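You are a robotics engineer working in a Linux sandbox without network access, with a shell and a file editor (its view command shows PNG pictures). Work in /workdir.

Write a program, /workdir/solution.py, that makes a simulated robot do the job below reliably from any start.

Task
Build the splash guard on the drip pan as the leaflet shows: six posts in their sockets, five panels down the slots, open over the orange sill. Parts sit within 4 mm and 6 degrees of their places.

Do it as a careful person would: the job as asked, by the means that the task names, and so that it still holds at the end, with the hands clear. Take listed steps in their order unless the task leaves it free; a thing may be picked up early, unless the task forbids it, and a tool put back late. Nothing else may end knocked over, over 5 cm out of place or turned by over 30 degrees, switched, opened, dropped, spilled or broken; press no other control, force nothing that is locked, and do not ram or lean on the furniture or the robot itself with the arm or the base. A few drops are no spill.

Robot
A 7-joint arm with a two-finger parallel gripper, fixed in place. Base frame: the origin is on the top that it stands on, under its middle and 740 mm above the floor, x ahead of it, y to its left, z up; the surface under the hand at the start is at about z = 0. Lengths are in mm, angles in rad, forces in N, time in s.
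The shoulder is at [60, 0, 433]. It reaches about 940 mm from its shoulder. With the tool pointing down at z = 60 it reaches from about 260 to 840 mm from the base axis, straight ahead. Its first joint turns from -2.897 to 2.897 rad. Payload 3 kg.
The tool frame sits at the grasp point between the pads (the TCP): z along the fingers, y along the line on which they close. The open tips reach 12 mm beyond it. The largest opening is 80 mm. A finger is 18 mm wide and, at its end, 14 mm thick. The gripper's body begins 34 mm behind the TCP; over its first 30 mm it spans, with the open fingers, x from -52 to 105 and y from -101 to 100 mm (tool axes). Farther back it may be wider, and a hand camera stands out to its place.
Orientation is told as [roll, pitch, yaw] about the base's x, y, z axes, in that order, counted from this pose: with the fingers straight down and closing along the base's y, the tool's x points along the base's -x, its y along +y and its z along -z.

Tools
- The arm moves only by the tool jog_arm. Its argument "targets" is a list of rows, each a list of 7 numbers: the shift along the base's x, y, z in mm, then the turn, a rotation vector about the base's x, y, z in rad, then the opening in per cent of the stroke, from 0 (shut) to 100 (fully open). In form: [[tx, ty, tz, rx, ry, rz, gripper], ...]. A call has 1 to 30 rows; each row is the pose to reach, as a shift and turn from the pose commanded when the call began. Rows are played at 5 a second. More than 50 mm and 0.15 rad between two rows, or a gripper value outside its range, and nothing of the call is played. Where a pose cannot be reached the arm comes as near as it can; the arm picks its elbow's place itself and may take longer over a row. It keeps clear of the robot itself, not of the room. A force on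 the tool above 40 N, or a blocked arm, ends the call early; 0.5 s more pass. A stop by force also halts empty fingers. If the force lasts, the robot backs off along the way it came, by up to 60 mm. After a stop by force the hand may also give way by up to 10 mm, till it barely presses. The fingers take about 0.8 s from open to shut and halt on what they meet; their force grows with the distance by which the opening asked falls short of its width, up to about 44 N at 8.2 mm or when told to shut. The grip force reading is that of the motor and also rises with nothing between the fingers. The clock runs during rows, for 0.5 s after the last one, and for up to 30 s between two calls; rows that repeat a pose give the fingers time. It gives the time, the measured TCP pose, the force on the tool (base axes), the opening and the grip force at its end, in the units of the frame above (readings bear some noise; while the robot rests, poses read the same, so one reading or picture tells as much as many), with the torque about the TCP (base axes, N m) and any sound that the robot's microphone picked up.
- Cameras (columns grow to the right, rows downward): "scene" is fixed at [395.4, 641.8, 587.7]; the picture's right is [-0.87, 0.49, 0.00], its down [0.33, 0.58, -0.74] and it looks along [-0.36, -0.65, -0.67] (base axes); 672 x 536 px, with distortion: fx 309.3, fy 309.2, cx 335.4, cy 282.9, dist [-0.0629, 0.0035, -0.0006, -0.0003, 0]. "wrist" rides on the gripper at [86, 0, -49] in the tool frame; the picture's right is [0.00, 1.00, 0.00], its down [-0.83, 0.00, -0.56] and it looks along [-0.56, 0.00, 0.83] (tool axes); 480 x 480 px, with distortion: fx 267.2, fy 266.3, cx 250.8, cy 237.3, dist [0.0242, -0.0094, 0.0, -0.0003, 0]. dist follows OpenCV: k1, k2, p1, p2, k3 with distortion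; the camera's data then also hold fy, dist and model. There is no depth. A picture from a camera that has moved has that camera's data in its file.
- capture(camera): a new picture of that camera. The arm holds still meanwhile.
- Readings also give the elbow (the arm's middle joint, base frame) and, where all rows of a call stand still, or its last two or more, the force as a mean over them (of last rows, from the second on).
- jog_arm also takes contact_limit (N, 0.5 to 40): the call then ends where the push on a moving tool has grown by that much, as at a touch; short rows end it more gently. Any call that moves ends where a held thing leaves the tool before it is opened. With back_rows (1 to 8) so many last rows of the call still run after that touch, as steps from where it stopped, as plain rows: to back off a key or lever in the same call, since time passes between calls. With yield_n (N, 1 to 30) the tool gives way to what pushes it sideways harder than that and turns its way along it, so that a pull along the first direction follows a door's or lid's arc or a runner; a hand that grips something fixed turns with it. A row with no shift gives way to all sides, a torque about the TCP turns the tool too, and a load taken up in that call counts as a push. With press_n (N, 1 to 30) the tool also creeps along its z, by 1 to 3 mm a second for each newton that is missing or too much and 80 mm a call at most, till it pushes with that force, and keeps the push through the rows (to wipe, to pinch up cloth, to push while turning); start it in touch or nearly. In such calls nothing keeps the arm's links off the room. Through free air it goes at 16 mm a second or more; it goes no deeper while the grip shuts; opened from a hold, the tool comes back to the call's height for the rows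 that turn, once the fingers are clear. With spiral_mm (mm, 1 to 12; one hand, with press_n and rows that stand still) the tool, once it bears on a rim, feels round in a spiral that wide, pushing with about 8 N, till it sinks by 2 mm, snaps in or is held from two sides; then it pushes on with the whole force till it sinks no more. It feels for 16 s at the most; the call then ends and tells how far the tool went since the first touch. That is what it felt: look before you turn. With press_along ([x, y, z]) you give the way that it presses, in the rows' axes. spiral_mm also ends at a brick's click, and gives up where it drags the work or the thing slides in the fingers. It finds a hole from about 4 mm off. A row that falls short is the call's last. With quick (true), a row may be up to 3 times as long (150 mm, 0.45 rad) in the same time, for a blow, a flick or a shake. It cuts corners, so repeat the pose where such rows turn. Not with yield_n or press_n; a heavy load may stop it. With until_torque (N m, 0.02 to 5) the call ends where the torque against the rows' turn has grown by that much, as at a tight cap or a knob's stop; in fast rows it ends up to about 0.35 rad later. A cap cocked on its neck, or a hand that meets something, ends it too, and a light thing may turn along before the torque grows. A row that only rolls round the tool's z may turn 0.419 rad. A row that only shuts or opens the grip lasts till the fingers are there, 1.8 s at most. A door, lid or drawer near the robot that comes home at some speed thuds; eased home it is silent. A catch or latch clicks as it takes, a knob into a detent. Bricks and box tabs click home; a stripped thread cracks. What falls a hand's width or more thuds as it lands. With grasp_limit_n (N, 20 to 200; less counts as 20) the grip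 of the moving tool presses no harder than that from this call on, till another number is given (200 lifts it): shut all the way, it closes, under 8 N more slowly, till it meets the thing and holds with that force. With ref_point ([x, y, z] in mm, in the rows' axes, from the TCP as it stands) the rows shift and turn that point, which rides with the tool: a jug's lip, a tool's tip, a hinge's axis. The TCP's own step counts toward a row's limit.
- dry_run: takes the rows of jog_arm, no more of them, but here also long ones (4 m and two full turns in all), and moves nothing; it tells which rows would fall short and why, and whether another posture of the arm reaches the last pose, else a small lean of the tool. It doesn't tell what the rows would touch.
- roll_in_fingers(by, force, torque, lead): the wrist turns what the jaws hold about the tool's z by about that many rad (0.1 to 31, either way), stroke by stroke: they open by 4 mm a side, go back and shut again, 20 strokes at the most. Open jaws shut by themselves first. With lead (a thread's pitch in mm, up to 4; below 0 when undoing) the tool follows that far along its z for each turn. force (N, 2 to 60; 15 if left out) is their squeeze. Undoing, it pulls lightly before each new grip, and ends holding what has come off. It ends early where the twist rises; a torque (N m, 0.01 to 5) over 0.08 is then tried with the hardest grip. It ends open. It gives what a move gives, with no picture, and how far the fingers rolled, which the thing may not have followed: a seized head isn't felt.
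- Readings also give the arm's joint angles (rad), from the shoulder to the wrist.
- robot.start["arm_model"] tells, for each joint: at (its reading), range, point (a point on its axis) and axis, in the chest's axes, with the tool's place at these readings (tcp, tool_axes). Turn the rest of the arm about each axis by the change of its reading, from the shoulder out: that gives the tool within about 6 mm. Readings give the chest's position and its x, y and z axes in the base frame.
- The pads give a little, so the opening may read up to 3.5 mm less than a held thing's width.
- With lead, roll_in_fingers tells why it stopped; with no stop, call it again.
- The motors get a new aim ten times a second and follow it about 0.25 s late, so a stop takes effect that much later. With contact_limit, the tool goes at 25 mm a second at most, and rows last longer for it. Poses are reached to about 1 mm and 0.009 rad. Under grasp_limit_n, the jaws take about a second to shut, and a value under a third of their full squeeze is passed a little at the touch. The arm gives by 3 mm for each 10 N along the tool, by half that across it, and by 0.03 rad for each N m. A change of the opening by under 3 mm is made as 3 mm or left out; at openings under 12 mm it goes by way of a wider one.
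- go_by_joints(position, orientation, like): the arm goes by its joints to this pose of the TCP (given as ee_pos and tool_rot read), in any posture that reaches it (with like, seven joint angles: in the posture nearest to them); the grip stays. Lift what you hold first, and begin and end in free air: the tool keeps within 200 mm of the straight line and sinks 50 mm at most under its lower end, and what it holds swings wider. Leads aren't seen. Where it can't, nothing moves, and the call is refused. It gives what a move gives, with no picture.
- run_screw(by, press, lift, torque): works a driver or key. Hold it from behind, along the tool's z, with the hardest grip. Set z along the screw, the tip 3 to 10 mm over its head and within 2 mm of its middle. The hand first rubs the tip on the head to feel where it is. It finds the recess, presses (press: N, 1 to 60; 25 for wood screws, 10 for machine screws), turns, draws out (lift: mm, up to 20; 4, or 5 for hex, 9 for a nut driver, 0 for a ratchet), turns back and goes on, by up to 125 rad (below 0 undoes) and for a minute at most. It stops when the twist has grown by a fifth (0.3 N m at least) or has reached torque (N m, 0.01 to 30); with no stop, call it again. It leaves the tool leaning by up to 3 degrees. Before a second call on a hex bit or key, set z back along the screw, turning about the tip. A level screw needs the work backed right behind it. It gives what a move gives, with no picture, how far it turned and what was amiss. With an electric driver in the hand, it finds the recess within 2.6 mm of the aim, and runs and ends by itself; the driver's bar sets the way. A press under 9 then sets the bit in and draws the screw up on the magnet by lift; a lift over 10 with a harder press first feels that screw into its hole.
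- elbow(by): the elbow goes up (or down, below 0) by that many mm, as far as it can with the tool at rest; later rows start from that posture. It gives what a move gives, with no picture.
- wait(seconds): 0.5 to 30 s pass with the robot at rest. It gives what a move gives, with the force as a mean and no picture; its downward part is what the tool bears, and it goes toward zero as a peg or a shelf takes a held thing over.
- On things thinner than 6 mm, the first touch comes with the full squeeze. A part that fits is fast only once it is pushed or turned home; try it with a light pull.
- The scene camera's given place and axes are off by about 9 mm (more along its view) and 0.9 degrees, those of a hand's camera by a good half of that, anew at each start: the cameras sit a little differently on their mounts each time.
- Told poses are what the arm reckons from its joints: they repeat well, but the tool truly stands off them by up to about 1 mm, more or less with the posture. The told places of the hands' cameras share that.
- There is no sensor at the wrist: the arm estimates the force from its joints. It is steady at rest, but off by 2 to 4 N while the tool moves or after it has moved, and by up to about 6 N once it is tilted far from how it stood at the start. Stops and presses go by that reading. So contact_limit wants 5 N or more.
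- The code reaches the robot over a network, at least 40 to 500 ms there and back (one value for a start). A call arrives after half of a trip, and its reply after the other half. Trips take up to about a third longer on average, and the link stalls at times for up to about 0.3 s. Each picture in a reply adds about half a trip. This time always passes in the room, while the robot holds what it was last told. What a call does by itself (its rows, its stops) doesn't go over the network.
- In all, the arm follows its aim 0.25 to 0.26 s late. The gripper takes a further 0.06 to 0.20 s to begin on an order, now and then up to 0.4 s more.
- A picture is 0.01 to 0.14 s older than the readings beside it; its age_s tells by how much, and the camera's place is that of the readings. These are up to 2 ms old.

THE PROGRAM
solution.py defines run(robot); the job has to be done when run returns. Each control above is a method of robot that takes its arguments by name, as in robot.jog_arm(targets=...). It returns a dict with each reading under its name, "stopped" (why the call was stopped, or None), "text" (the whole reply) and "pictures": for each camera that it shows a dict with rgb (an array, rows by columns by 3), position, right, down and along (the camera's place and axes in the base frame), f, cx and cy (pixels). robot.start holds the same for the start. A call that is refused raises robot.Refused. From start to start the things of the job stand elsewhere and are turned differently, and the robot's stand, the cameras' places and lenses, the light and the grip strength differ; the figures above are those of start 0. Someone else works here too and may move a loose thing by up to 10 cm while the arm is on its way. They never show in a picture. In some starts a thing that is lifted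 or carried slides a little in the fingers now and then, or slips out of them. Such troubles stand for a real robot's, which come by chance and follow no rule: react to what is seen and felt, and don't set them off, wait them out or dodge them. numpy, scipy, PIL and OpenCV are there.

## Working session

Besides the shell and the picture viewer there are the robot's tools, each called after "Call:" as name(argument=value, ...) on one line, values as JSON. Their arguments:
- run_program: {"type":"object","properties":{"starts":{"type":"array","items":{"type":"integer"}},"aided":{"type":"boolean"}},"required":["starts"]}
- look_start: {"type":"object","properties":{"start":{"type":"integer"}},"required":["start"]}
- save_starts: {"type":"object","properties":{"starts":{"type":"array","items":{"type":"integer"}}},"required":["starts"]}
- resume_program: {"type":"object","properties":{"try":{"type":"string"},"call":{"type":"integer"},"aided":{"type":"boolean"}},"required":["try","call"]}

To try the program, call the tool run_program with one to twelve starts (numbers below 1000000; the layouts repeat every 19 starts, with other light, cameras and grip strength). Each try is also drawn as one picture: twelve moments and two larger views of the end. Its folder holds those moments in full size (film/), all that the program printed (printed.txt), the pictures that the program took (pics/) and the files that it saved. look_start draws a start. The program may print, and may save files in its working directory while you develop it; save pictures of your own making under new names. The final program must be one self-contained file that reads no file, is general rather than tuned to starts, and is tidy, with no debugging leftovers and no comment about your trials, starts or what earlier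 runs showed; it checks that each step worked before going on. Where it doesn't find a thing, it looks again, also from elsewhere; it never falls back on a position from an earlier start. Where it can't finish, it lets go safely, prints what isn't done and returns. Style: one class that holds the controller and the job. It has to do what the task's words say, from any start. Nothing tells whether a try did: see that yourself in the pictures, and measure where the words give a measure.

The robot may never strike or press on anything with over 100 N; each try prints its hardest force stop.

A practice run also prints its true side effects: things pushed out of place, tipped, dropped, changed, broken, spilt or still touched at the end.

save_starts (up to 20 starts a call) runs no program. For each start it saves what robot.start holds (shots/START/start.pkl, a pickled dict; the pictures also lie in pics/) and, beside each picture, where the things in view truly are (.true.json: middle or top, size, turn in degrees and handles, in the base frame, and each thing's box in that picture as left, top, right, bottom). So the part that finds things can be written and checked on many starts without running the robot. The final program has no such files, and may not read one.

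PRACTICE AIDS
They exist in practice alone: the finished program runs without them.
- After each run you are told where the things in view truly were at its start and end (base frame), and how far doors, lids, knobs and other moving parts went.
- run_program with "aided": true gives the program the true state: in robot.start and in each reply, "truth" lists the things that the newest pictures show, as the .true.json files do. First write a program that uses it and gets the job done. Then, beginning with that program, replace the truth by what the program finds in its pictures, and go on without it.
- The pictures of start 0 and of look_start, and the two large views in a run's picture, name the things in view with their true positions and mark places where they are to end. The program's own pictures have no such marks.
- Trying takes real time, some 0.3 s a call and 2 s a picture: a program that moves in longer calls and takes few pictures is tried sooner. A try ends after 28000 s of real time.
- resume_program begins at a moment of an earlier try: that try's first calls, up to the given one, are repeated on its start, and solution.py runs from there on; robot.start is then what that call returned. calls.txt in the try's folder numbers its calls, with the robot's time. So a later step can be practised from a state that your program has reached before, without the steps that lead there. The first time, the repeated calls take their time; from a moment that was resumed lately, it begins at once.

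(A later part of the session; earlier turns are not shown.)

```bash
cd /workdir && cat src/30_motion.py
```

```text
# ---------------------------------------------------------------- the controller and the job

class Setback(Exception):
    """A step did not work; the job may look again and retry it."""


class OutOfReach(Setback):
    """The arm has no way to where a step needs it."""


class GuardBuilder:
    """Drives the arm and builds the guard."""

    CLEAR_Z = 128.0     # nothing on the board stands higher

    def __init__(self, robot):
        self.robot = robot
        self.chain = arm_chain(robot.start)
        self.note(robot.start)
        self.aim = self.tool
        self.opening = min(self.width, STROKE)
        self.mount = inverse(self.tool) @ camera_frame(robot.start["pictures"]["wrist"])
        self.mount_error = np.zeros(6)
        self.board = None
        self.pan = None
        self.calibrated = False
        self.posts, self.panels = post_kind(), panel_kind()
        self.held = None
        self.setbacks = 0
        self.random = np.random.default_rng(0)

    # ------------------------------------------------------------ moving

    def note(self, reply):
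        self.tool = pose(reply["ee_pos"], Rotation.from_euler("xyz", reply["tool_rot"]).as_matrix() @ DOWNWARD)
        self.joints = np.array(reply["joint angles"], float)
        self.force = np.array(reply["wrist_force"], float)
        self.width = reply["gripper_width"]
        self.stopped = reply["stopped"]

    def rows_to(self, targets, step):
        """Poses that lead from the present aim through the targets in straight lines."""
        poses, start = [], self.aim
        for target in targets:
            shift, spin = target[:3, 3] - start[:3, 3], turn_vector(target[:3, :3] @ start[:3, :3].T)
            count = max(1, math.ceil(max(np.linalg.norm(shift) / step, np.linalg.norm(spin) / 0.12)))
            poses += [pose(start[:3, 3] + share * shift, turn(share * spin) @ start[:3, :3])
                      for share in np.arange(1, count + 1) / count]
            start = target
        return poses

    def as_rows(self, poses):
        return [np.r_[frame[:3, 3] - self.aim[:3, 3], turn_vector(frame[:3, :3] @ self.aim[:3, :3].T),
                      100 * self.opening / STROKE].tolist() for frame in poses]

    def jog(self, *targets, step=35.0, **options):
        """Straight moves; tells whether they ran to their end."""
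        poses = self.rows_to(targets, step)
        for first in range(0, len(poses), 30):
            batch = poses[first:first + 30]
            self.note(self.robot.jog_arm(targets=self.as_rows(batch), **options))
            distance, angle = gap(self.tool, batch[-1])
            if self.stopped or distance > 4 or angle > 0.04:
                self.aim = self.tool
                return False
            self.aim = batch[-1]
        return True

    def glide(self, *targets, **options):
        """Straight moves through free air."""
        if not self.jog(*targets, targets[-1], targets[-1], **options):
            raise Setback(self.stopped or "the hand falls short of its aim")

    def can_jog(self, *targets):
        return not self.robot.dry_run(targets=self.as_rows(targets)).get("would fall short")

    def set_opening(self, opening):
        self.opening = opening
        self.note(self.robot.jog_arm(targets=self.as_rows([self.aim] * 2)))

    def arm_clearance(self, places, axes):
        """Distance of the arm from the wall and the shelf over the bench."""
        centres, radii = arm_spheres(places, axes)
        if self.board is None:
            depth = np.linalg.norm((centres - self.chain.points[0])[..., :2], axis=-1) - 270
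        else:
            depth = apply(inverse(self.board), centres)[..., 1]
        shelf = np.hypot(np.maximum(SHELF_Y - depth, 0), np.maximum(SHELF_Z - centres[..., 2], 0))
        return (np.minimum.reduce([shelf, WALL_Y - depth, centres[..., 2] - self.CLEAR_Z]) - radii).min(1)

    def column_clearance(self, tools):
        """How far the hand keeps from the distance that the robot demands from its own column."""
        points = np.array([(0, 60, -70, 1), (0, -60, -70, 1), (0, 0, -70, 1), (86, 0, -49, 1)], float)
        radius = np.linalg.norm((tools @ points.T)[:, :2] - self.chain.points[0, :2, None], axis=1)
        return (radius - (141, 141, 141, 120)).min(1)

    def rate_paths(self, paths):
        """For straight paths that end in free air: the cost of the best posture for each, and its joints there."""
        paths = np.array(paths)
        seeds = np.array([np.vstack([seed_joints(self.chain, path[0]), self.joints]) for path in paths])
        joints, cost = seeds.reshape(-1, 7), 0.0
        for k in range(paths.shape[1]):
            previous = joints
            joints, miss = solve_joints(self.chain, np.repeat(paths[:, k], seeds.shape[1], 0), joints, 5 if k else 22)
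            tools, places, axes = forward(self.chain, joints)
            room = self.arm_clearance(places, axes)
            margin = np.minimum(joints - self.chain.low, self.chain.high - joints).min(1)
            here = (np.maximum(60 - room, 0) / 20) ** 2 + (np.maximum(0.3 - margin, 0) / 0.12) ** 2
            here += (np.maximum(1.0 - joints[:, 3], 0) / 0.2) ** 2
            here += (np.maximum(620 - places[:, 3, 2], 0) / 150) ** 2 + np.abs(joints[:, 4]) / 2
            here += (np.maximum(12 - self.column_clearance(tools), 0) / 8) ** 2
            if k:
                here += (np.abs(joints - previous).max(1) / 0.35) ** 2
            bad = (miss > 1.5) | (room < 15) | (margin < 0.03) | (self.column_clearance(tools) < 0)
            cost = np.maximum(cost, np.where(bad, np.inf, here))
        cost = (cost + 0.35 * np.abs(joints - self.joints).max(1) + 0.1 * np.abs(joints - self.joints).sum(1))
        cost = cost.reshape(len(paths), -1)
        best = cost.argmin(1)
        return cost.min(1), joints.reshape(len(paths), -1, 7)[np.arange(len(paths)), best]

    def swing_faults(self, starts, ends):
        """For moves by the joints: by how many mm each comes too near to something (0 if it is clear)."""
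        shares = np.linspace(0, 1, 15)[:, None, None]
        tools, places, axes = forward(self.chain, (starts + shares * (ends - starts)).reshape(-1, 7))
        hull = np.vstack([[(x, y, z) for x in (-32, 32) for y in (-102, 102) for z in (-34, -110)],
                          [(105, 0, -34), (0, 54, 12), (0, -54, 12)]]
                         + ([apply(self.held.frame, self.held.kind.lowest)] if self.held else []))
        points = np.einsum("nij,kj->nki", tools[:, :3, :3], hull) + tools[:, None, :3, 3]
        rooms = [self.arm_clearance(places, axes) - 15, self.column_clearance(tools), points[..., 2].min(1) - self.CLEAR_Z]
        if self.board is not None:
            local = apply(inverse(self.board), points)
            beside = np.maximum(np.abs(local[..., 0]) - LEAFLET[-1, 0], local[..., 2] - LEAFLET[-1, 2])
            ahead = 0.88 * (np.interp(local[..., 2], LEAFLET[[0, -1], 2], LEAFLET[[0, -1], 1]) - local[..., 1])
            rooms.append(np.maximum(beside, ahead).min(1) - 15)
        rooms = np.stack(rooms).reshape(len(rooms), len(shares), -1)
        places = tools[:, :3, 3].reshape(len(shares), -1, 3)
        sag = np.minimum(places[0, :, 2], places[-1, :, 2]) - places[..., 2].min(0) - 35
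        stray = np.linalg.norm(places - places[0] - shares * (places[-1] - places[0]), axis=2).max(0) - 160
        allowed = np.minimum(np.minimum(rooms[:, 0], rooms[:, -1]), 0)
        faults = np.maximum.reduce([(allowed - rooms.min(1)).max(0) - 2, sag, stray, np.zeros_like(sag)])
        return faults, rooms[:, -1].min(0)

    def route(self, start, end, depth=2):
        """Postures that lead clear of everything from one posture to another, or None."""
        if self.swing_faults(start[None], end[None])[0][0] == 0:
            return [end]
        if depth == 0:
            return None
        spread = np.linspace(0.05, 0.6, 300)[:, None] * (1, 0.7, 1, 0.7, 1, 0.7, 0.5)
        vias = start + self.random.uniform(0.3, 0.7, (300, 1)) * (end - start) + spread * self.random.normal(size=(300, 7))
        vias = np.clip(vias, self.chain.low + 0.15, self.chain.high - 0.15)
        lean = 1 + forward(self.chain, vias)[0][:, 2, 2]
        first, room = self.swing_faults(np.tile(start, (300, 1)), vias)
        second, _ = self.swing_faults(vias, np.tile(end, (300, 1)))
        length = np.linalg.norm(vias - start, axis=1) + np.linalg.norm(vias - end, axis=1) + 3 * lean
        cost = np.where(room > 10, length + first + second + 5 * (first + second > 0), np.inf)
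        for k in np.argsort(cost)[:3]:
            if np.isfinite(cost[k]):
                legs = [self.route(start, vias[k], depth - 1), self.route(vias[k], end, depth - 1)]
                if None not in legs:
                    return legs[0] + legs[1]
        return None

    def tool_at(self, joints):
        return forward(self.chain, joints[None])[0][0]

    def swing(self, target, joints, splits=2):
        """One move by the joints, made in halves if the arm refuses it whole; tells whether it got there."""
        angles = Rotation.from_matrix(target[:3, :3] @ DOWNWARD).as_euler("xyz")
        try:
            self.note(self.robot.go_by_joints(position=target[:3, 3].tolist(), orientation=angles.tolist(),
                                              like=joints.tolist()))
        except self.robot.Refused:
            halfway = (self.joints + joints) / 2
            return (splits > 0 and self.swing(self.tool_at(halfway), halfway, splits - 1)
                    and self.swing(target, joints, splits - 1))
        self.aim = self.tool if self.stopped else target
        if self.stopped:
            raise Setback(self.stopped)
        return True

    def travel(self, target, joints):
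        """Goes through free air to the target, in the posture given; tells whether it got there."""
        for _ in range(3):
            postures = self.route(self.joints, joints)
            if postures and all(self.swing(self.tool_at(via), via) for via in postures[:-1]):
                return self.swing(target, joints)
        return False

    def travel_to_best(self, paths, extra=0.0):
        """Goes to the free end of the cheapest path and tells which one that is."""
        cost, joints = self.rate_paths(paths)
        cost = cost + extra
        for k in np.argsort(cost)[:5]:
            if (np.isfinite(cost[k]) and self.travel(paths[k][-1], joints[k])
                    and (len(paths[k]) == 1 or self.can_jog(*paths[k][-2::-1]))):
                return k
        raise OutOfReach("no posture of the arm gets there")

    def seat(self, kind, number):
        return self.pan @ kind.seats[number]

    def obstacles(self, without=None):
        """Points on everything that the hand has to keep clear of."""
        return np.vstack([apply(self.board, LEAFLET)]
                         + [apply(frame, kind.points) for kind in (self.posts, self.panels)
                            for frame in kind.stock + [self.seat(kind, number) for number in kind.placed] if frame is not without])

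    def crowding(self, tools, without=None):
        """A cost for how near the hand's body comes to things in each of these poses."""
        points = self.obstacles(without)
        room = np.array([box_distance(apply(inverse(tool), points), HAND_BOXES) for tool in tools])
        return np.where(room < 3, np.inf, (np.maximum(18 - room, 0) / 8) ** 2)

    def lift_path(self, tool):
        """Poses from a grip in the stock up into free air, leading away from the robot's column where that is near."""
        offset = (tool[:3, 3] - self.chain.points[0]) * (1, 1, 0)
        away = offset * max(300 / np.linalg.norm(offset) - 1, 0)
        free = shifted(tool, UP * 30)
        return [tool, free] + [shifted(free, share * (away + UP * 98)) for share in (0.4, 0.7, 1.0)]

    def seat_path(self, kind, seat, held):
        """Poses from the seat up: to just over its mouth, to where the camera sees it, into free air; and a cost.

        Where the hand has no room at the seat itself, the path begins as much higher as the part may drop.
        """
        tool = seat @ inverse(held)
        costs = self.crowding([shifted(tool, UP * drop) for drop in kind.drops]) + np.sqrt(kind.drops)
        outward = seat[:3, 1] * np.sign(seat[:3, 1] @ (seat[:3, 3] - self.chain.points[0]))
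        aside = kind.step_aside * outward - kind.step_back * tool[:3, 2] * (1, 1, 0)
        return [shifted(tool, UP * kind.drops[costs.argmin()]), shifted(tool, UP * (kind.entry + 7)),
                shifted(tool, aside + UP * kind.hover), shifted(tool, aside + UP * 118)], costs.min()

    # ------------------------------------------------------------ looking

    def look(self):
        view = make_view(self.robot.capture(camera="wrist")["pictures"]["wrist"], self.mount, self.mount_error)
        self.tool = view.tool
        return view

    def look_at_scene(self):
        return make_view(self.robot.capture(camera="scene")["pictures"]["scene"])

    def look_from(self, eye, yaws, tilt=0.0):
        """A picture with the hand camera at eye(yaw), for whichever of the yaws suits the arm best."""
        tools = [hand_pose((0, 0, 0), yaw, tilt) for yaw in yaws]
        tools = [shifted(tool, eye(yaw) - tool[:3, :3] @ CAMERA_AT) for tool, yaw in zip(tools, yaws)]
        self.travel_to_best([[tool] for tool in tools], 0.0 if self.board is None else self.crowding(tools))
        return self.look()

    def views_of(self, point, height, lead, yaws=np.arange(12) * np.pi / 6):
        """Up to three pictures of the point from that much higher and that much short of it, from different sides."""
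        for _ in range(3):
            if len(yaws):
                view = self.look_from(lambda yaw: point + height * UP - lead * heading(yaw), yaws)
                yaws = yaws[heading(yaws) @ view.tool[:3, 0] > -0.6]
                yield view

    def sweep(self):
        """Pictures of the bench from high postures that are clear of the shelf in any direction."""
        for bearing in (-0.3, 0.4, -1.0, 1.1):
            yield self.look_from(lambda yaw: self.chain.points[0] * (1, 1, 0) + 270 * heading(yaw) + 380 * UP, [bearing])

    def find_kit(self):
        """Rough frames of the pan and the board."""
        pictures = self.robot.start["pictures"]
        views = [make_view(pictures[camera]) for camera in ("scene", "wrist")]
        more = self.sweep()
        while True:
            pans = [search_pan(view, (450, -50), 500, 10) for view in views]
            pans = [pan for pan in pans if pan is not None]
            holder, share = search_holder(views, (450, -50), 550)
            if pans and share > 0.55:
                self.pan = pans[-1]
                return self.place_board(holder)
            views.append(next(more, None))
            if views[-1] is None:
                raise Setback("the kit is not to be seen")

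    def place_board(self, holder):
        if (self.pan[:3, 3] - holder[:3, 3]) @ holder[:3, 0] < 0:
            holder = holder @ upright((0, 0, 0), np.pi)
        self.board = holder @ pose(-HOLDER_AT)

    def calibrate(self):
        """Finds how the hand camera sits on its mount, by rolling the wrist over the pan."""
        middle = self.pan[:3, 3] * (1, 1, 0)
        bearing = math.atan2(*(middle - self.chain.points[0])[1::-1])
        if self.width < STROKE - 1:
            self.set_opening(STROKE)
        self.travel_to_best([[hand_pose(middle + 250 * UP, bearing + turned)] for turned in (-0.8, -0.4, 0.0)])
        views = [self.look()]
        for roll in np.linspace(self.joints[6], max(self.joints[6] - 3.6, self.chain.low[6] + 0.1), 4)[1:]:
            joints = np.r_[self.joints[:6], roll]
            self.travel(self.tool_at(joints), joints)
            views.append(self.look())
        pans = [pan for pan in (search_pan(view, middle, 320, 8) for view in views) if pan is not None]
        fitted = fit_mount(views, pans[-1] if pans else self.pan)
        if fitted is None:
            raise Setback("the views of the pan do not agree")
        self.mount_error, pan = fitted
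        self.pan = upright(np.r_[pan[:2, 3], RIM_Z], yaw_of(pan))
        self.calibrated = True
```

```bash
cd /workdir && cat src/40_job.py
```

```text
    def sight_corners(self, view, half):
        """Where the view shows the pan's corners, each by its empty socket or by the top of its post."""
        corners = {}
        for number, socket in enumerate(SOCKETS):
            if number in self.posts.placed:
                frame = locate_post(view, self.seat(self.posts, number), half)
            else:
                frame = locate_disc(view, self.pan @ socket, half)
            if frame is not None:
                corners[number] = np.r_[frame[:2, 3], RIM_Z]
        return corners

    def track_pan(self, view, seat):
        """Brings the pan's frame up to date, trusting most the corners next to the seat."""
        corners = self.sight_corners(view, 8)
        places = apply(self.pan, SOCKET_PLACES)
        distances = np.linalg.norm((places - seat[:3, 3])[:, :2], axis=1)
        if not any(distances[number] < SOCKET_CIRCLE * 0.6 for number in corners):
            raise Setback("the pan is not where it was")
        weights = [math.exp(-distance / 50) if number in corners else 1e-4 for number, distance in enumerate(distances)]
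        self.pan = align(SOCKET_PLACES, np.array([corners.get(number, place) for number, place in enumerate(places)]), weights)

    def find_pan(self):
        """Finds the pan anew, wherever it has been moved, and returns a picture of all of it."""
        for _ in range(3):
            for view in self.views_of(self.pan[:3, 3], 340, 130):
                pan = search_pan(view, self.pan[:3, 3], 300, 6, with_posts=True)
                if pan is not None:
                    moved_by, self.pan = gap(pan, self.pan)[0], pan
                    if moved_by < 40:
                        return view
                    break
            else:
                pan = search_pan(self.look_at_scene(), self.pan[:3, 3], 400, 10)
                self.pan = self.pan if pan is None else pan
        raise Setback("the pan is not to be seen")

    def survey_holder(self):
        """The posts that stand in the holder, nearest first."""
        centre = apply(self.board, HOLDER_AT + UP * HOLDER_TOP_Z)
        for view in self.views_of(centre, 220, 90):
            tops = [fit_post_top(view, top) for top, _ in spot_post_tops(view, centre, 150, 10)]
            sockets = apply(self.pan, SOCKET_PLACES)
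            tops = [top for top, share in tops
                    if share > 0.5 and np.linalg.norm((sockets - top[:3, 3])[:, :2], axis=1).min() > 25]
            if len(tops) == len(HOLDER_GRID):
                seen, holes = np.array([top[:3, 3] * (1, 1, 0) for top in tops]), np.c_[HOLDER_GRID, np.zeros(6)] + HOLDER_AT
                expected = apply(self.board, holes)
                expected += seen.mean(0) - expected.mean(0)
                self.board = align(holes[np.linalg.norm(expected - seen[:, None], axis=2).argmin(1)], seen)
            if tops:
                return sorted(tops, key=self.reach_to)
        return []

    def survey_rack(self):
        """The panels that stand in the rack, farthest first."""
        rack = self.board @ pose(RACK_AT + UP * RACK_TOP_Z)
        for view in self.views_of(rack[:3, 3], 230, 110, yaw_of(rack) + np.array([-1, 1]) * np.pi / 2):
            tops = [fit_panel_top(view, top) for top, mark in spot_panel_tops(view, rack, 40, 140, 7) if mark > 0.5]
            tops = [top for top, share in tops if share > 0.5]
            if tops:
                return sorted(tops, key=self.reach_to, reverse=True)
        return []

    def reach_to(self, frame):
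        return np.linalg.norm((frame[:3, 3] - self.chain.points[0])[:2])

    # ------------------------------------------------------------ handling a part

    def fetch(self, kind, seat):
        """Takes a part from the stock, with a grip that also suits the seat."""
        if not kind.stock:
            kind.stock = self.survey_holder() if kind is self.posts else self.survey_rack()
        if not kind.stock:
            raise Setback(f"no {kind.name} is left in the stock")
        part = kind.stock[0]
        paths, costs = zip(*(self.seat_path(kind, seat, inverse(grasp)) for grasp in kind.grasps))
        seating = (self.rate_paths(paths)[0] + costs).reshape(-1, len(kind.turns)).min(1).repeat(len(kind.turns))
        paths = [self.lift_path(part @ grasp) for grasp in kind.grasps]
        choice = self.travel_to_best(paths, seating + kind.grasp_costs + self.crowding([path[0] for path in paths], part))
        self.opening = kind.opening
        self.glide(paths[choice][2 if kind is self.posts else -1])
        part = kind.locate(self.look(), part, 8)
        if part is None:
            raise Setback(f"the {kind.name} is not where it was")
        path = self.lift_path(part @ kind.grasps[choice])
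        self.glide(path[1])
        self.glide(path[0], step=5, contact_limit=12)
        self.set_opening(0)
        del kind.stock[0]
        self.held = Record(kind=kind, frame=inverse(self.tool) @ part, home=part)
        self.check_grip()
        self.glide(path[1], path[-1])
        self.sight_held(self.look())

    def check_grip(self):
        if abs(self.width - self.held.kind.thickness) > 2:
            raise Setback(f"the {self.held.kind.name} is not in the fingers")

    def sight_held(self, view):
        """Finds how the part sits in the fingers now, and tells by what angle it has turned there."""
        self.check_grip()
        before = self.held.frame
        frame, share = fit_held(view, self.held.kind, before)
        if share > 0.55:
            self.held.frame = frame
        return gap(before, self.held.frame)[1]

    def lower(self, height, limit=8):
        """Lowers the tool to that height, or till something stops it; tells how far above the height it ends."""
        for _ in range(3):
            before = self.tool[2, 3]
            self.jog(shifted(self.aim, UP * (height - self.aim[2, 3])), step=4, contact_limit=limit)
            if self.tool[2, 3] < height + 5 or self.tool[2, 3] > before - 1.5:
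                break
        return self.tool[2, 3] - height

    def insert(self, kind, number, turned, dither):
        """Sights the seat and lowers the held part into it. Tells how proud it stands, or None if it stays out."""
        for _ in range(3):
            self.glide(self.seat_path(kind, self.seat(kind, number) @ turned, self.held.frame)[0][2])
            view = self.look()
            swivel = self.sight_held(view)
            self.track_pan(view, self.seat(kind, number))
            if swivel < 0.04:
                break
        seat = shifted(self.seat(kind, number) @ turned, dither)
        (bottom, mouth, _, _), _ = self.seat_path(kind, seat, self.held.frame)
        self.glide(shifted(mouth, UP * 8), mouth)
        short = self.lower(bottom[2, 3] - OVERSHOOT) - OVERSHOOT
        self.check_grip()
        if short < 9:
            return self.tool[2, 3] - (seat @ inverse(self.held.frame))[2, 3]
        self.glide(shifted(mouth, UP * 8), step=15)
        return None

    def install(self, kind, number):
        """Puts the held part into its seat and makes sure that it sits there."""
        plans = [self.seat_path(kind, self.seat(kind, number) @ turned, self.held.frame) for turned in kind.turns]
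        turned = kind.turns[self.travel_to_best(*zip(*plans))]
        for reach in (0.0, 0.0, 1.5, 2.0):
            proud = self.insert(kind, number, turned, reach * heading(self.random.uniform(0, 2 * np.pi)))
            if proud is not None:
                break
        else:
            raise Setback(f"the {kind.name} does not enter its seat")
        (_, mouth, hover, _), _ = self.seat_path(kind, self.seat(kind, number) @ turned, self.held.frame)
        self.set_opening(kind.opening - 4)
        self.held = None
        kind.placed.add(number)
        self.glide(shifted(self.aim, UP * max(32, mouth[2, 3] - self.aim[2, 3])))
        if proud > SEATED:
            self.press_home(kind, number)
        self.glide(hover)
        view = self.look()
        self.track_pan(view, self.seat(kind, number))
        if kind.locate(view, self.seat(kind, number), 4) is None:
            raise Setback(f"the {kind.name} is not seen in its seat")

    def press_home(self, kind, number):
        """Pushes the part under the hand down with the shut fingers; tells how proud it still stands."""
        start = self.aim
        tips = apply(start, [(x, 0, FINGER_TIP) for x in (-9, 9)])[:, 2].min()
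        height = start[2, 3] - (tips - self.seat(kind, number)[2, 3])
        self.set_opening(0)
        proud = self.lower(height - OVERSHOOT, 12) - OVERSHOOT
        self.glide(start)
        return proud

    def put_back(self):
        """Returns the held part to where it was taken from."""
        paths = [self.lift_path(self.held.home @ turned @ inverse(self.held.frame)) for turned in self.held.kind.turns]
        path = paths[self.travel_to_best(paths, self.crowding([path[0] for path in paths]))]
        self.glide(path[1])
        if self.lower(path[0][2, 3] - OVERSHOOT) > 10:
            raise Setback(f"the {self.held.kind.name} does not go back")
        self.set_opening(self.held.kind.opening - 4)
        self.held = None
        self.glide(path[1], path[-1])

    # ------------------------------------------------------------ the job

    def inspect(self):
        """Looks which seats are filled."""
        view = self.find_pan()
        for kind in (self.posts, self.panels):
            for number in list(kind.placed):
                seat = self.seat(kind, number)
                if kind.locate(view, seat, 5) is None and not any(
                        kind.locate(close, seat, 5) is not None for close in self.views_of(seat[:3, 3], 190, 70)):
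                    kind.placed.remove(number)

    def regain_footing(self):
        """After a setback: gets the hand into free air and looks again at what may have changed."""
        if self.held and abs(self.width - self.held.kind.thickness) > 2:
            self.held = None
        if not self.held and self.width > 2:
            self.opening = max(self.width, 30)
        self.jog(shifted(self.aim, UP * max(0, 215 - self.aim[2, 3])))
        self.posts.stock, self.panels.stock = [], []
        if self.calibrated:
            self.inspect()

    def missing(self):
        return [(kind, number) for kind in (self.posts, self.panels) for number in range(len(kind.seats))
                if number not in kind.placed]

    def work(self):
        if not self.calibrated:
            self.find_kit()
            self.calibrate()
        while self.missing():
            kind = self.missing()[0][0]
            number = max((number for other, number in self.missing() if other is kind),
                         key=lambda number: (inverse(self.board) @ self.seat(kind, number))[1, 3])
            if self.held and self.held.kind is not kind:
                self.put_back()
            if not self.held:
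                self.fetch(kind, self.seat(kind, number))
            try:
                self.install(kind, number)
            except OutOfReach:
                self.put_back()
                raise
        self.inspect()
        if self.missing():
            raise Setback("a part is not in its seat")

    def build(self):
        for attempt in range(6):
            try:
                if attempt:
                    self.regain_footing()
                return self.work()
            except Setback as setback:
                print("Setback:", setback)


def run(robot):
    GuardBuilder(robot).build()
```

```bash
cd /workdir && cat src/20_vision.py
```

```text
# ---------------------------------------------------------------- pictures

def camera_frame(picture):
    axes = np.c_[picture["right"], picture["down"], picture["along"]]
    return pose(picture["position"], Rotation.from_matrix(axes).as_matrix())


def make_view(picture, mount=np.eye(4), mount_error=np.zeros(6)):
    """A picture with the frames of its camera and of what carries it, and the channels that tell the parts apart."""
    rgb, told = picture["rgb"].astype(np.float32), camera_frame(picture)
    matrix = np.array([[picture["f"], 0, picture["cx"]], [0, picture.get("fy", picture["f"]), picture["cy"]], [0, 0, 1]])
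    red, green, blue = np.moveaxis(rgb, 2, 0)
    return Record(told=told, frame=nudged(told, mount_error), tool=told @ inverse(mount), matrix=matrix,
                  distortion=np.array(picture.get("dist", np.zeros(5)), float), rgb=rgb, gray=rgb.mean(2),
                  blue=blue - 0.75 * red, white=np.log(0.7 * blue + 0.3 * green + 10),
                  is_blue=((blue > 1.25 * red + 4) & (blue > 1.15 * green + 2)).astype(np.float32),
                  is_orange=((red > 1.55 * green + 6) & (red > 2.2 * blue) & (red > 60)).astype(np.float32))


def project(view, points):
    local = (np.asarray(points, float) - view.frame[:3, 3]) @ view.frame[:3, :3]
    depth = np.maximum(local[..., 2], 1e-3)
    x, y = local[..., 0] / depth, local[..., 1] / depth
    r2 = np.minimum(x * x + y * y, 3.0)
    k1, k2, p1, p2, k3 = view.distortion
    radial = 1 + r2 * (k1 + r2 * (k2 + r2 * k3))
    u = x * radial + 2 * p1 * x * y + p2 * (r2 + 2 * x * x)
    v = y * radial + p1 * (r2 + 2 * y * y) + 2 * p2 * x * y
    return np.stack([view.matrix[0, 0] * u + view.matrix[0, 2], view.matrix[1, 1] * v + view.matrix[1, 2]], -1)


def rays(view, pixels):
    flat = cv2.undistortPoints(np.asarray(pixels, float).reshape(-1, 1, 2), view.matrix, view.distortion)[:, 0]
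    return np.c_[flat, np.ones(len(flat))] @ view.frame[:3, :3].T


def on_plane(view, pixels, height):
    directions = rays(view, pixels)
    return view.frame[:3, 3] + directions * (height - view.frame[2, 3]) / np.minimum(directions[:, 2:], -1e-3)


def in_picture(view, pixels, border=3):
    size = np.array(view.gray.shape[::-1])
    return ((pixels > border) & (pixels < size - 1 - border)).all(-1)


def sample(image, pixels):
    """The image's values at a table of pixels."""
    pixels = pixels.astype(np.float32)
    return cv2.remap(image, pixels[..., 0], pixels[..., 1], cv2.INTER_LINEAR, borderMode=cv2.BORDER_REPLICATE)


def plan_grid(frame, half_x, half_y, step):
    """Points of the frame's x-y plane, laid out as a picture."""
    x, y = np.meshgrid(np.arange(-half_x, half_x + step / 2, step), np.arange(-half_y, half_y + step / 2, step))
    return apply(frame, np.stack([x, y, np.zeros_like(x)], -1))


def rectify(view, image, grid):
    """The image as it lies on the grid's points, and where it covers them."""
    pixels = project(view, grid)
    return sample(image, pixels), in_picture(view, pixels, 1)


def match(image, template, floor):
    """Normalised correlation at each pixel; the floor keeps flat regions from scoring."""
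    template = (template - template.mean()) / template.std()
    mean = cv2.blur(image, template.shape[::-1])
    variance = np.maximum(cv2.blur(image * image, template.shape[::-1]) - mean * mean, 0)
    return cv2.filter2D(image, -1, (template / template.size).astype(np.float32)) / np.sqrt(variance + floor ** 2)


def peaks(score, spacing, least, most):
    """The best local maxima, as (row, column)."""
    score, found = score.copy(), []
    while len(found) < most and score.max() > least:
        row, column = np.unravel_index(score.argmax(), score.shape)
        found.append((row, column))
        cv2.circle(score, (int(column), int(row)), int(spacing), -1, -1)
    return found


def outline(points, tangents, outwards):
    """Samples of an edge: where it is, how it runs and which way leads from its bright side to its dark side."""
    return np.stack(np.broadcast_arrays(points, tangents, outwards), -2).reshape(-1, 3, 3).astype(float)


def segment(a, b, outward, count):
    a, b = np.asarray(a, float), np.asarray(b, float)
    return outline(a + np.outer((np.arange(count) + 0.5) / count, b - a), (b - a) / np.linalg.norm(b - a), outward)


def arc(radius, angles, height=0.0):
    return outline(radius * heading(angles) + UP * height, heading(np.asarray(angles) + np.pi / 2), heading(angles))


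def moved(frame, edge):
    edge = edge @ frame[:3, :3].T
    edge[:, 0] += frame[:3, 3]
    return edge


def find_edges(view, image, edge, reach, contrast):
    """Where the picture shows each sample of the edge: pixels, normals and which were found.

    In an image of several channels any change of colour counts, whichever side is the brighter.
    """
    pixels = project(view, edge[:, 0])
    run = project(view, edge[:, 0] + 0.1 * edge[:, 1]) - pixels
    normals = run[:, ::-1] * (1, -1) / (np.linalg.norm(run, axis=1, keepdims=True) + 1e-9)
    side = ((project(view, edge[:, 0] + 0.1 * edge[:, 2]) - pixels) * normals).sum(1, keepdims=True)
    normals = np.where(side < 0, -normals, normals)
    offsets = np.arange(-reach - 1.5, reach + 1.6, 0.25)
    profile = sample(image, pixels[:, None] + offsets[:, None] * normals[:, None])
    drop = -4 * ndimage.gaussian_filter1d(profile, 2.5, axis=1, order=1, mode="nearest")
    if image.ndim == 3:
        drop = np.sqrt((drop ** 2).mean(2))
    best = 6 + (drop * (1 - 0.4 * (offsets / reach) ** 2))[:, 6:-6].argmax(1)
    rows = np.arange(len(edge))
    for _ in range(3):
        best += (drop[rows, best + 1] > drop[rows, best]).astype(int) - (drop[rows, best - 1] > drop[rows, best])
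    before, peak, after = drop[rows, best - 1], drop[rows, best], drop[rows, best + 1]
    offset = offsets[best] + 0.25 * np.clip(0.5 * (before - after) / np.minimum(before - 2 * peak + after, -1e-6), -1, 1)
    pixels = pixels + offset[:, None] * normals
    return pixels, normals, (peak > contrast) & (np.abs(offset) < reach) & in_picture(view, pixels)


def fit_edges(view, image, edge, frame, spread, reaches, contrast=2.0):
    """Moves the frame till its edge lies on the picture's.

    spread tells how far each of its six freedoms is expected to be off. Returns the frame and, for each
    sample of the edge, whether the picture bears it out.
    """
    spread = np.r_[spread, 0.3]
    change = np.zeros(7)
    for reach in reaches:
        pixels, normals, found = find_edges(view, image, moved(nudged(frame, change * spread), edge), reach, contrast)

        def misses(trial):
            seen = project(view, apply(nudged(frame, trial * spread), edge[:, 0]))
            return ((seen - pixels) * normals).sum(1) + trial[6] * spread[6]

        def residuals(trial):
            miss = misses(trial)[found] / 0.5
            scale = max(reach / 2, 1.0)
            return np.r_[np.sign(miss) * scale * np.sqrt(np.log1p((miss / scale) ** 2)), trial]

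        change = least_squares(residuals, change, max_nfev=12).x
    return nudged(frame, change * spread), found & (np.abs(misses(change)) < 0.9)


# ---------------------------------------------------------------- the pan
# Its frame lies in the middle of the rim's plane; socket k is at k * 60 degrees, the sill between sockets 5 and 0.

SOCKETS = [upright(SOCKET_CIRCLE * heading(k * np.pi / 3), k * np.pi / 3) for k in range(6)]
SOCKET_PLACES = np.array([socket[:3, 3] for socket in SOCKETS])
DISC_SAMPLES = 32
DISCS = np.concatenate([moved(socket, arc(DISC_RADIUS, np.arange(DISC_SAMPLES) * 2 * np.pi / DISC_SAMPLES))
                        for socket in SOCKETS])


def disc_scores(view, grid, step):
    """How much each grid point looks like a white disc with a dark hole."""
    flat, covered = rectify(view, np.log(view.gray + 10), grid)
    radius = np.linalg.norm(plan_grid(pose(), 16, 16, step), axis=2)
    template = cv2.GaussianBlur(((radius < DISC_RADIUS) & (radius > 7)).astype(np.float32), (0, 0), 1.5 / step)
    return match(flat, template, 0.12) * covered


def sill_scores(view, frame):
    """For each side of the pan, the share of it that is orange."""
    shares = np.linspace(0.25, 0.75, 9)[:, None, None]
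    points = SOCKET_PLACES * (1 - shares) + np.roll(SOCKET_PLACES, 1, 0) * shares + 10 * UP
    pixels = project(view, apply(frame, points))
    return (sample(cv2.dilate(view.is_orange, np.ones((3, 3))), pixels) * in_picture(view, pixels)).mean(0)


def search_pan(view, centre, half, slack, with_posts=False):
    """The pan's rough frame from its sockets, or the posts in them, and its sill; or None."""
    step = 2.0
    grid = plan_grid(pose((centre[0], centre[1], RIM_Z)), half, half, step)
    score = disc_scores(view, grid, step)
    found = [(grid[spot], score[spot]) for spot in peaks(score, 20 / step, 0.3, 40)]
    if with_posts:
        tops = spot_post_tops(view, (centre[0], centre[1], RIM_Z + POST_BODY), half, 16, 1.5)
        found += [(top[:3, 3] - POST_BODY * UP, mark) for top, mark in tops]
    if len(found) < 3:
        return None
    places, marks = map(np.array, zip(*found))
    best, best_mark = None, 0.0
    for a in places:
        for b in places[np.abs(np.linalg.norm(places - a, axis=1) - SOCKET_CIRCLE) < slack]:
            yaw = math.atan2(*(b - a)[1::-1]) - 2 * np.pi / 3
            frame = upright((a + b) / 2 - SOCKET_CIRCLE * math.cos(np.pi / 6) * heading(yaw + np.pi / 6), yaw)
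            distances = np.linalg.norm(apply(frame, SOCKET_PLACES)[:, None] - places, axis=2)
            near, nearest = distances.min(1) < 1.5 * slack, distances.argmin(1)
            if near.sum() < 3:
                continue
            frame = align(SOCKET_PLACES[near], places[nearest[near]])
            sill = sill_scores(view, frame)
            mark = marks[nearest[near]].sum() + 2 * sill.max()
            if sill.max() > 0.5 and mark > best_mark:
                best, best_mark = frame @ upright((0, 0, 0), sill.argmax() * np.pi / 3), mark
    return best


def align(model, seen, weights=None):
    """The upright frame that lays the model's points on those seen."""
    middles = [np.average(points, 0, weights) for points in (model, seen)]
    a, b = (model - middles[0]) @ (1, 1j, 0), (seen - middles[1]) @ (1, 1j, 0)
    yaw = np.angle(np.average(b * a.conj(), weights=weights))
    return upright(middles[1] - turn(UP * yaw) @ middles[0], yaw)


def spot_sockets(view, frame, half):
    """The sockets that show near where the frame has them: their numbers and pixels."""
    numbers, pixels = [], []
    for k, socket in enumerate(SOCKETS):
        grid = plan_grid(frame @ socket, half + 16, half + 16, 1.0)
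        score = disc_scores(view, grid, 1.0)[16:-16, 16:-16]
        for spot in peaks(score, 1, 0.55, 1):
            pixel = project(view, grid[16:-16, 16:-16][spot])
            if in_picture(view, pixel, 8):
                numbers.append(k)
                pixels.append(pixel)
    return numbers, np.array(pixels).reshape(-1, 2)


def disc_samples(numbers):
    return DISCS.reshape(6, DISC_SAMPLES, 3, 3)[list(numbers)].reshape(-1, 3, 3)


FINGER_TIPS = np.concatenate([segment((9, side * 42, FINGER_TIP), (9, side * 49, FINGER_TIP), (0, 0, 1), 10)
                              for side in (-1, 1)])


def fit_mount(views, frame):
    """The hand camera's mounting error and the pan's frame, from views of the sockets and the open fingers."""
    spread = np.array([6, 6, 10, 0.012, 0.012, 0.012, 50, 50, 0.05, 0.004, 0.004, 0.3, 0.3, 3.0])
    spotted = [spot_sockets(view, frame, 26) for view in views]
    sights = [(view, numbers, pixels) for view, (numbers, pixels) in zip(views, spotted) if len(numbers) >= 2]
    if len(sights) < 3:
        return None

    def place(trial):
        for view in views:
            view.frame = nudged(view.told, trial[:6] * spread[:6])
        return nudged(frame, trial[6:12] * spread[6:12])

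    def centre_misses(trial):
        pan = place(trial)
        return np.concatenate([(project(view, apply(pan, SOCKET_PLACES[numbers])) - pixels).ravel()
                               for view, numbers, pixels in sights] + [0.5 * trial])

    def edges(trial):
        """Each edge with its view, its image, how far it is sought and by how many pixels it seems shifted."""
        pan, (bloom, tip_shift) = place(trial), trial[12:] * spread[12:]
        return ([(view, view.gray, moved(pan, disc_samples(numbers)), 2.5, bloom) for view, numbers, _ in sights]
                + [(view, view.rgb, moved(view.tool, FINGER_TIPS), 5.0, tip_shift) for view in views])

    def edge_misses(trial):
        misses = [((project(view, edge[:, 0]) - pixels) * normals).sum(1)[found] + shift
                  for (view, _, edge, _, shift), (pixels, normals, found) in zip(edges(trial), seen)]
        return np.concatenate(misses + [0.3 * trial])

    change = least_squares(centre_misses, np.zeros(len(spread)), loss="soft_l1").x
    for _ in range(2):
        seen = [find_edges(view, image, edge, reach, 3.0) for view, image, edge, reach, _ in edges(change)]
        result = least_squares(edge_misses, change, loss="cauchy", f_scale=0.4)
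        change = result.x
    if np.percentile(np.abs(result.fun), 75) > 0.7:
        return None
    return change[:6] * spread[:6], place(change)


# ---------------------------------------------------------------- posts
# A post's frame lies in the middle of its top, z up along it, x through one of its three slots.

THIRDS = [upright((0, 0, 0), k * 2 * np.pi / 3) for k in range(3)]


def post_top_outline():
    lip = math.sqrt(POST_RADIUS ** 2 - NOTCH_HALF ** 2)
    first = math.asin(NOTCH_HALF / POST_RADIUS) + 0.12
    third = np.concatenate([arc(POST_RADIUS - 0.1, np.linspace(first, 2 * np.pi / 3 - first, 10)),
                            segment((4, NOTCH_HALF, 0), (lip - 0.7, NOTCH_HALF, 0), (0, -1, 0), 6),
                            segment((4, -NOTCH_HALF, 0), (lip - 0.7, -NOTCH_HALF, 0), (0, 1, 0), 6),
                            segment((CORE_RADIUS, -2, 0), (CORE_RADIUS, 2, 0), (1, 0, 0), 3)])
    return np.concatenate([moved(frame, third) for frame in THIRDS])


POST_TOP = post_top_outline()


def post_top_template(yaw, step):
    points = plan_grid(upright((0, 0, 0), -yaw), 14, 14, step)
    depth = POST_RADIUS - np.linalg.norm(points, axis=2)
    for frame in THIRDS:
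        local = apply(frame, points)
        depth = np.minimum(depth, np.maximum(CORE_RADIUS - local[..., 0], np.abs(local[..., 1]) - NOTCH_HALF))
    return np.clip(0.5 + depth / (1.5 * step), 0, 1)


def spot_post_tops(view, centre, half, most, step=1.0):
    """Frames and marks of the post tops that show at the centre's height around it, best first."""
    grid = plan_grid(pose(centre), half + 14, half + 14, step)
    flat, covered = rectify(view, np.maximum(view.blue, 0), grid)
    yaws = np.arange(20) * np.pi / 30
    scores = np.array([match(flat, post_top_template(yaw, step), 4.0) for yaw in yaws]) * covered
    inner = round(14 / step)
    scores, grid = scores[:, inner:-inner, inner:-inner], grid[inner:-inner, inner:-inner]
    best = scores.max(0)
    return [(upright(grid[spot], yaws[scores[:, spot[0], spot[1]].argmax()]), best[spot])
            for spot in peaks(best, 24 / step, 0.5, most)]


def fit_post_top(view, frame):
    """The top's exact frame at the given height, and the share of its outline that shows."""
    frame, borne = fit_edges(view, view.blue, POST_TOP, frame, (3, 3, 0.01, 1e-4, 1e-4, 0.2), (3.0, 2.0, 1.5), 1.5)
    return frame, borne.mean()


def search_holder(views, centre, half):
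    """The frame of the holder's grid of posts (x either way along it) and the share of them that shows blue."""
    step = 6.0
    grid = plan_grid(pose((centre[0], centre[1], 0)), half, half, step)
    blue, seen = 0.0, 0.5
    for view in views:
        for height in (40, 56, 72, 88, 104):
            flat, covered = rectify(view, cv2.blur(view.is_blue, (3, 3)), grid + height * UP)
            blue, seen = blue + flat * covered, seen + covered
    columns = (blue / seen).astype(np.float32)
    best = (0.0, None)
    for yaw in np.arange(0, np.pi, np.pi / 60):
        offsets = HOLDER_GRID @ turn(UP * yaw)[:2, :2].T / step
        score = np.mean([ndimage.shift(columns, -offset[::-1], order=1) for offset in offsets], 0)
        if score.max() > best[0]:
            best = (score.max(), upright(grid[np.unravel_index(score.argmax(), score.shape)], yaw))
    return best[1], best[0]
```

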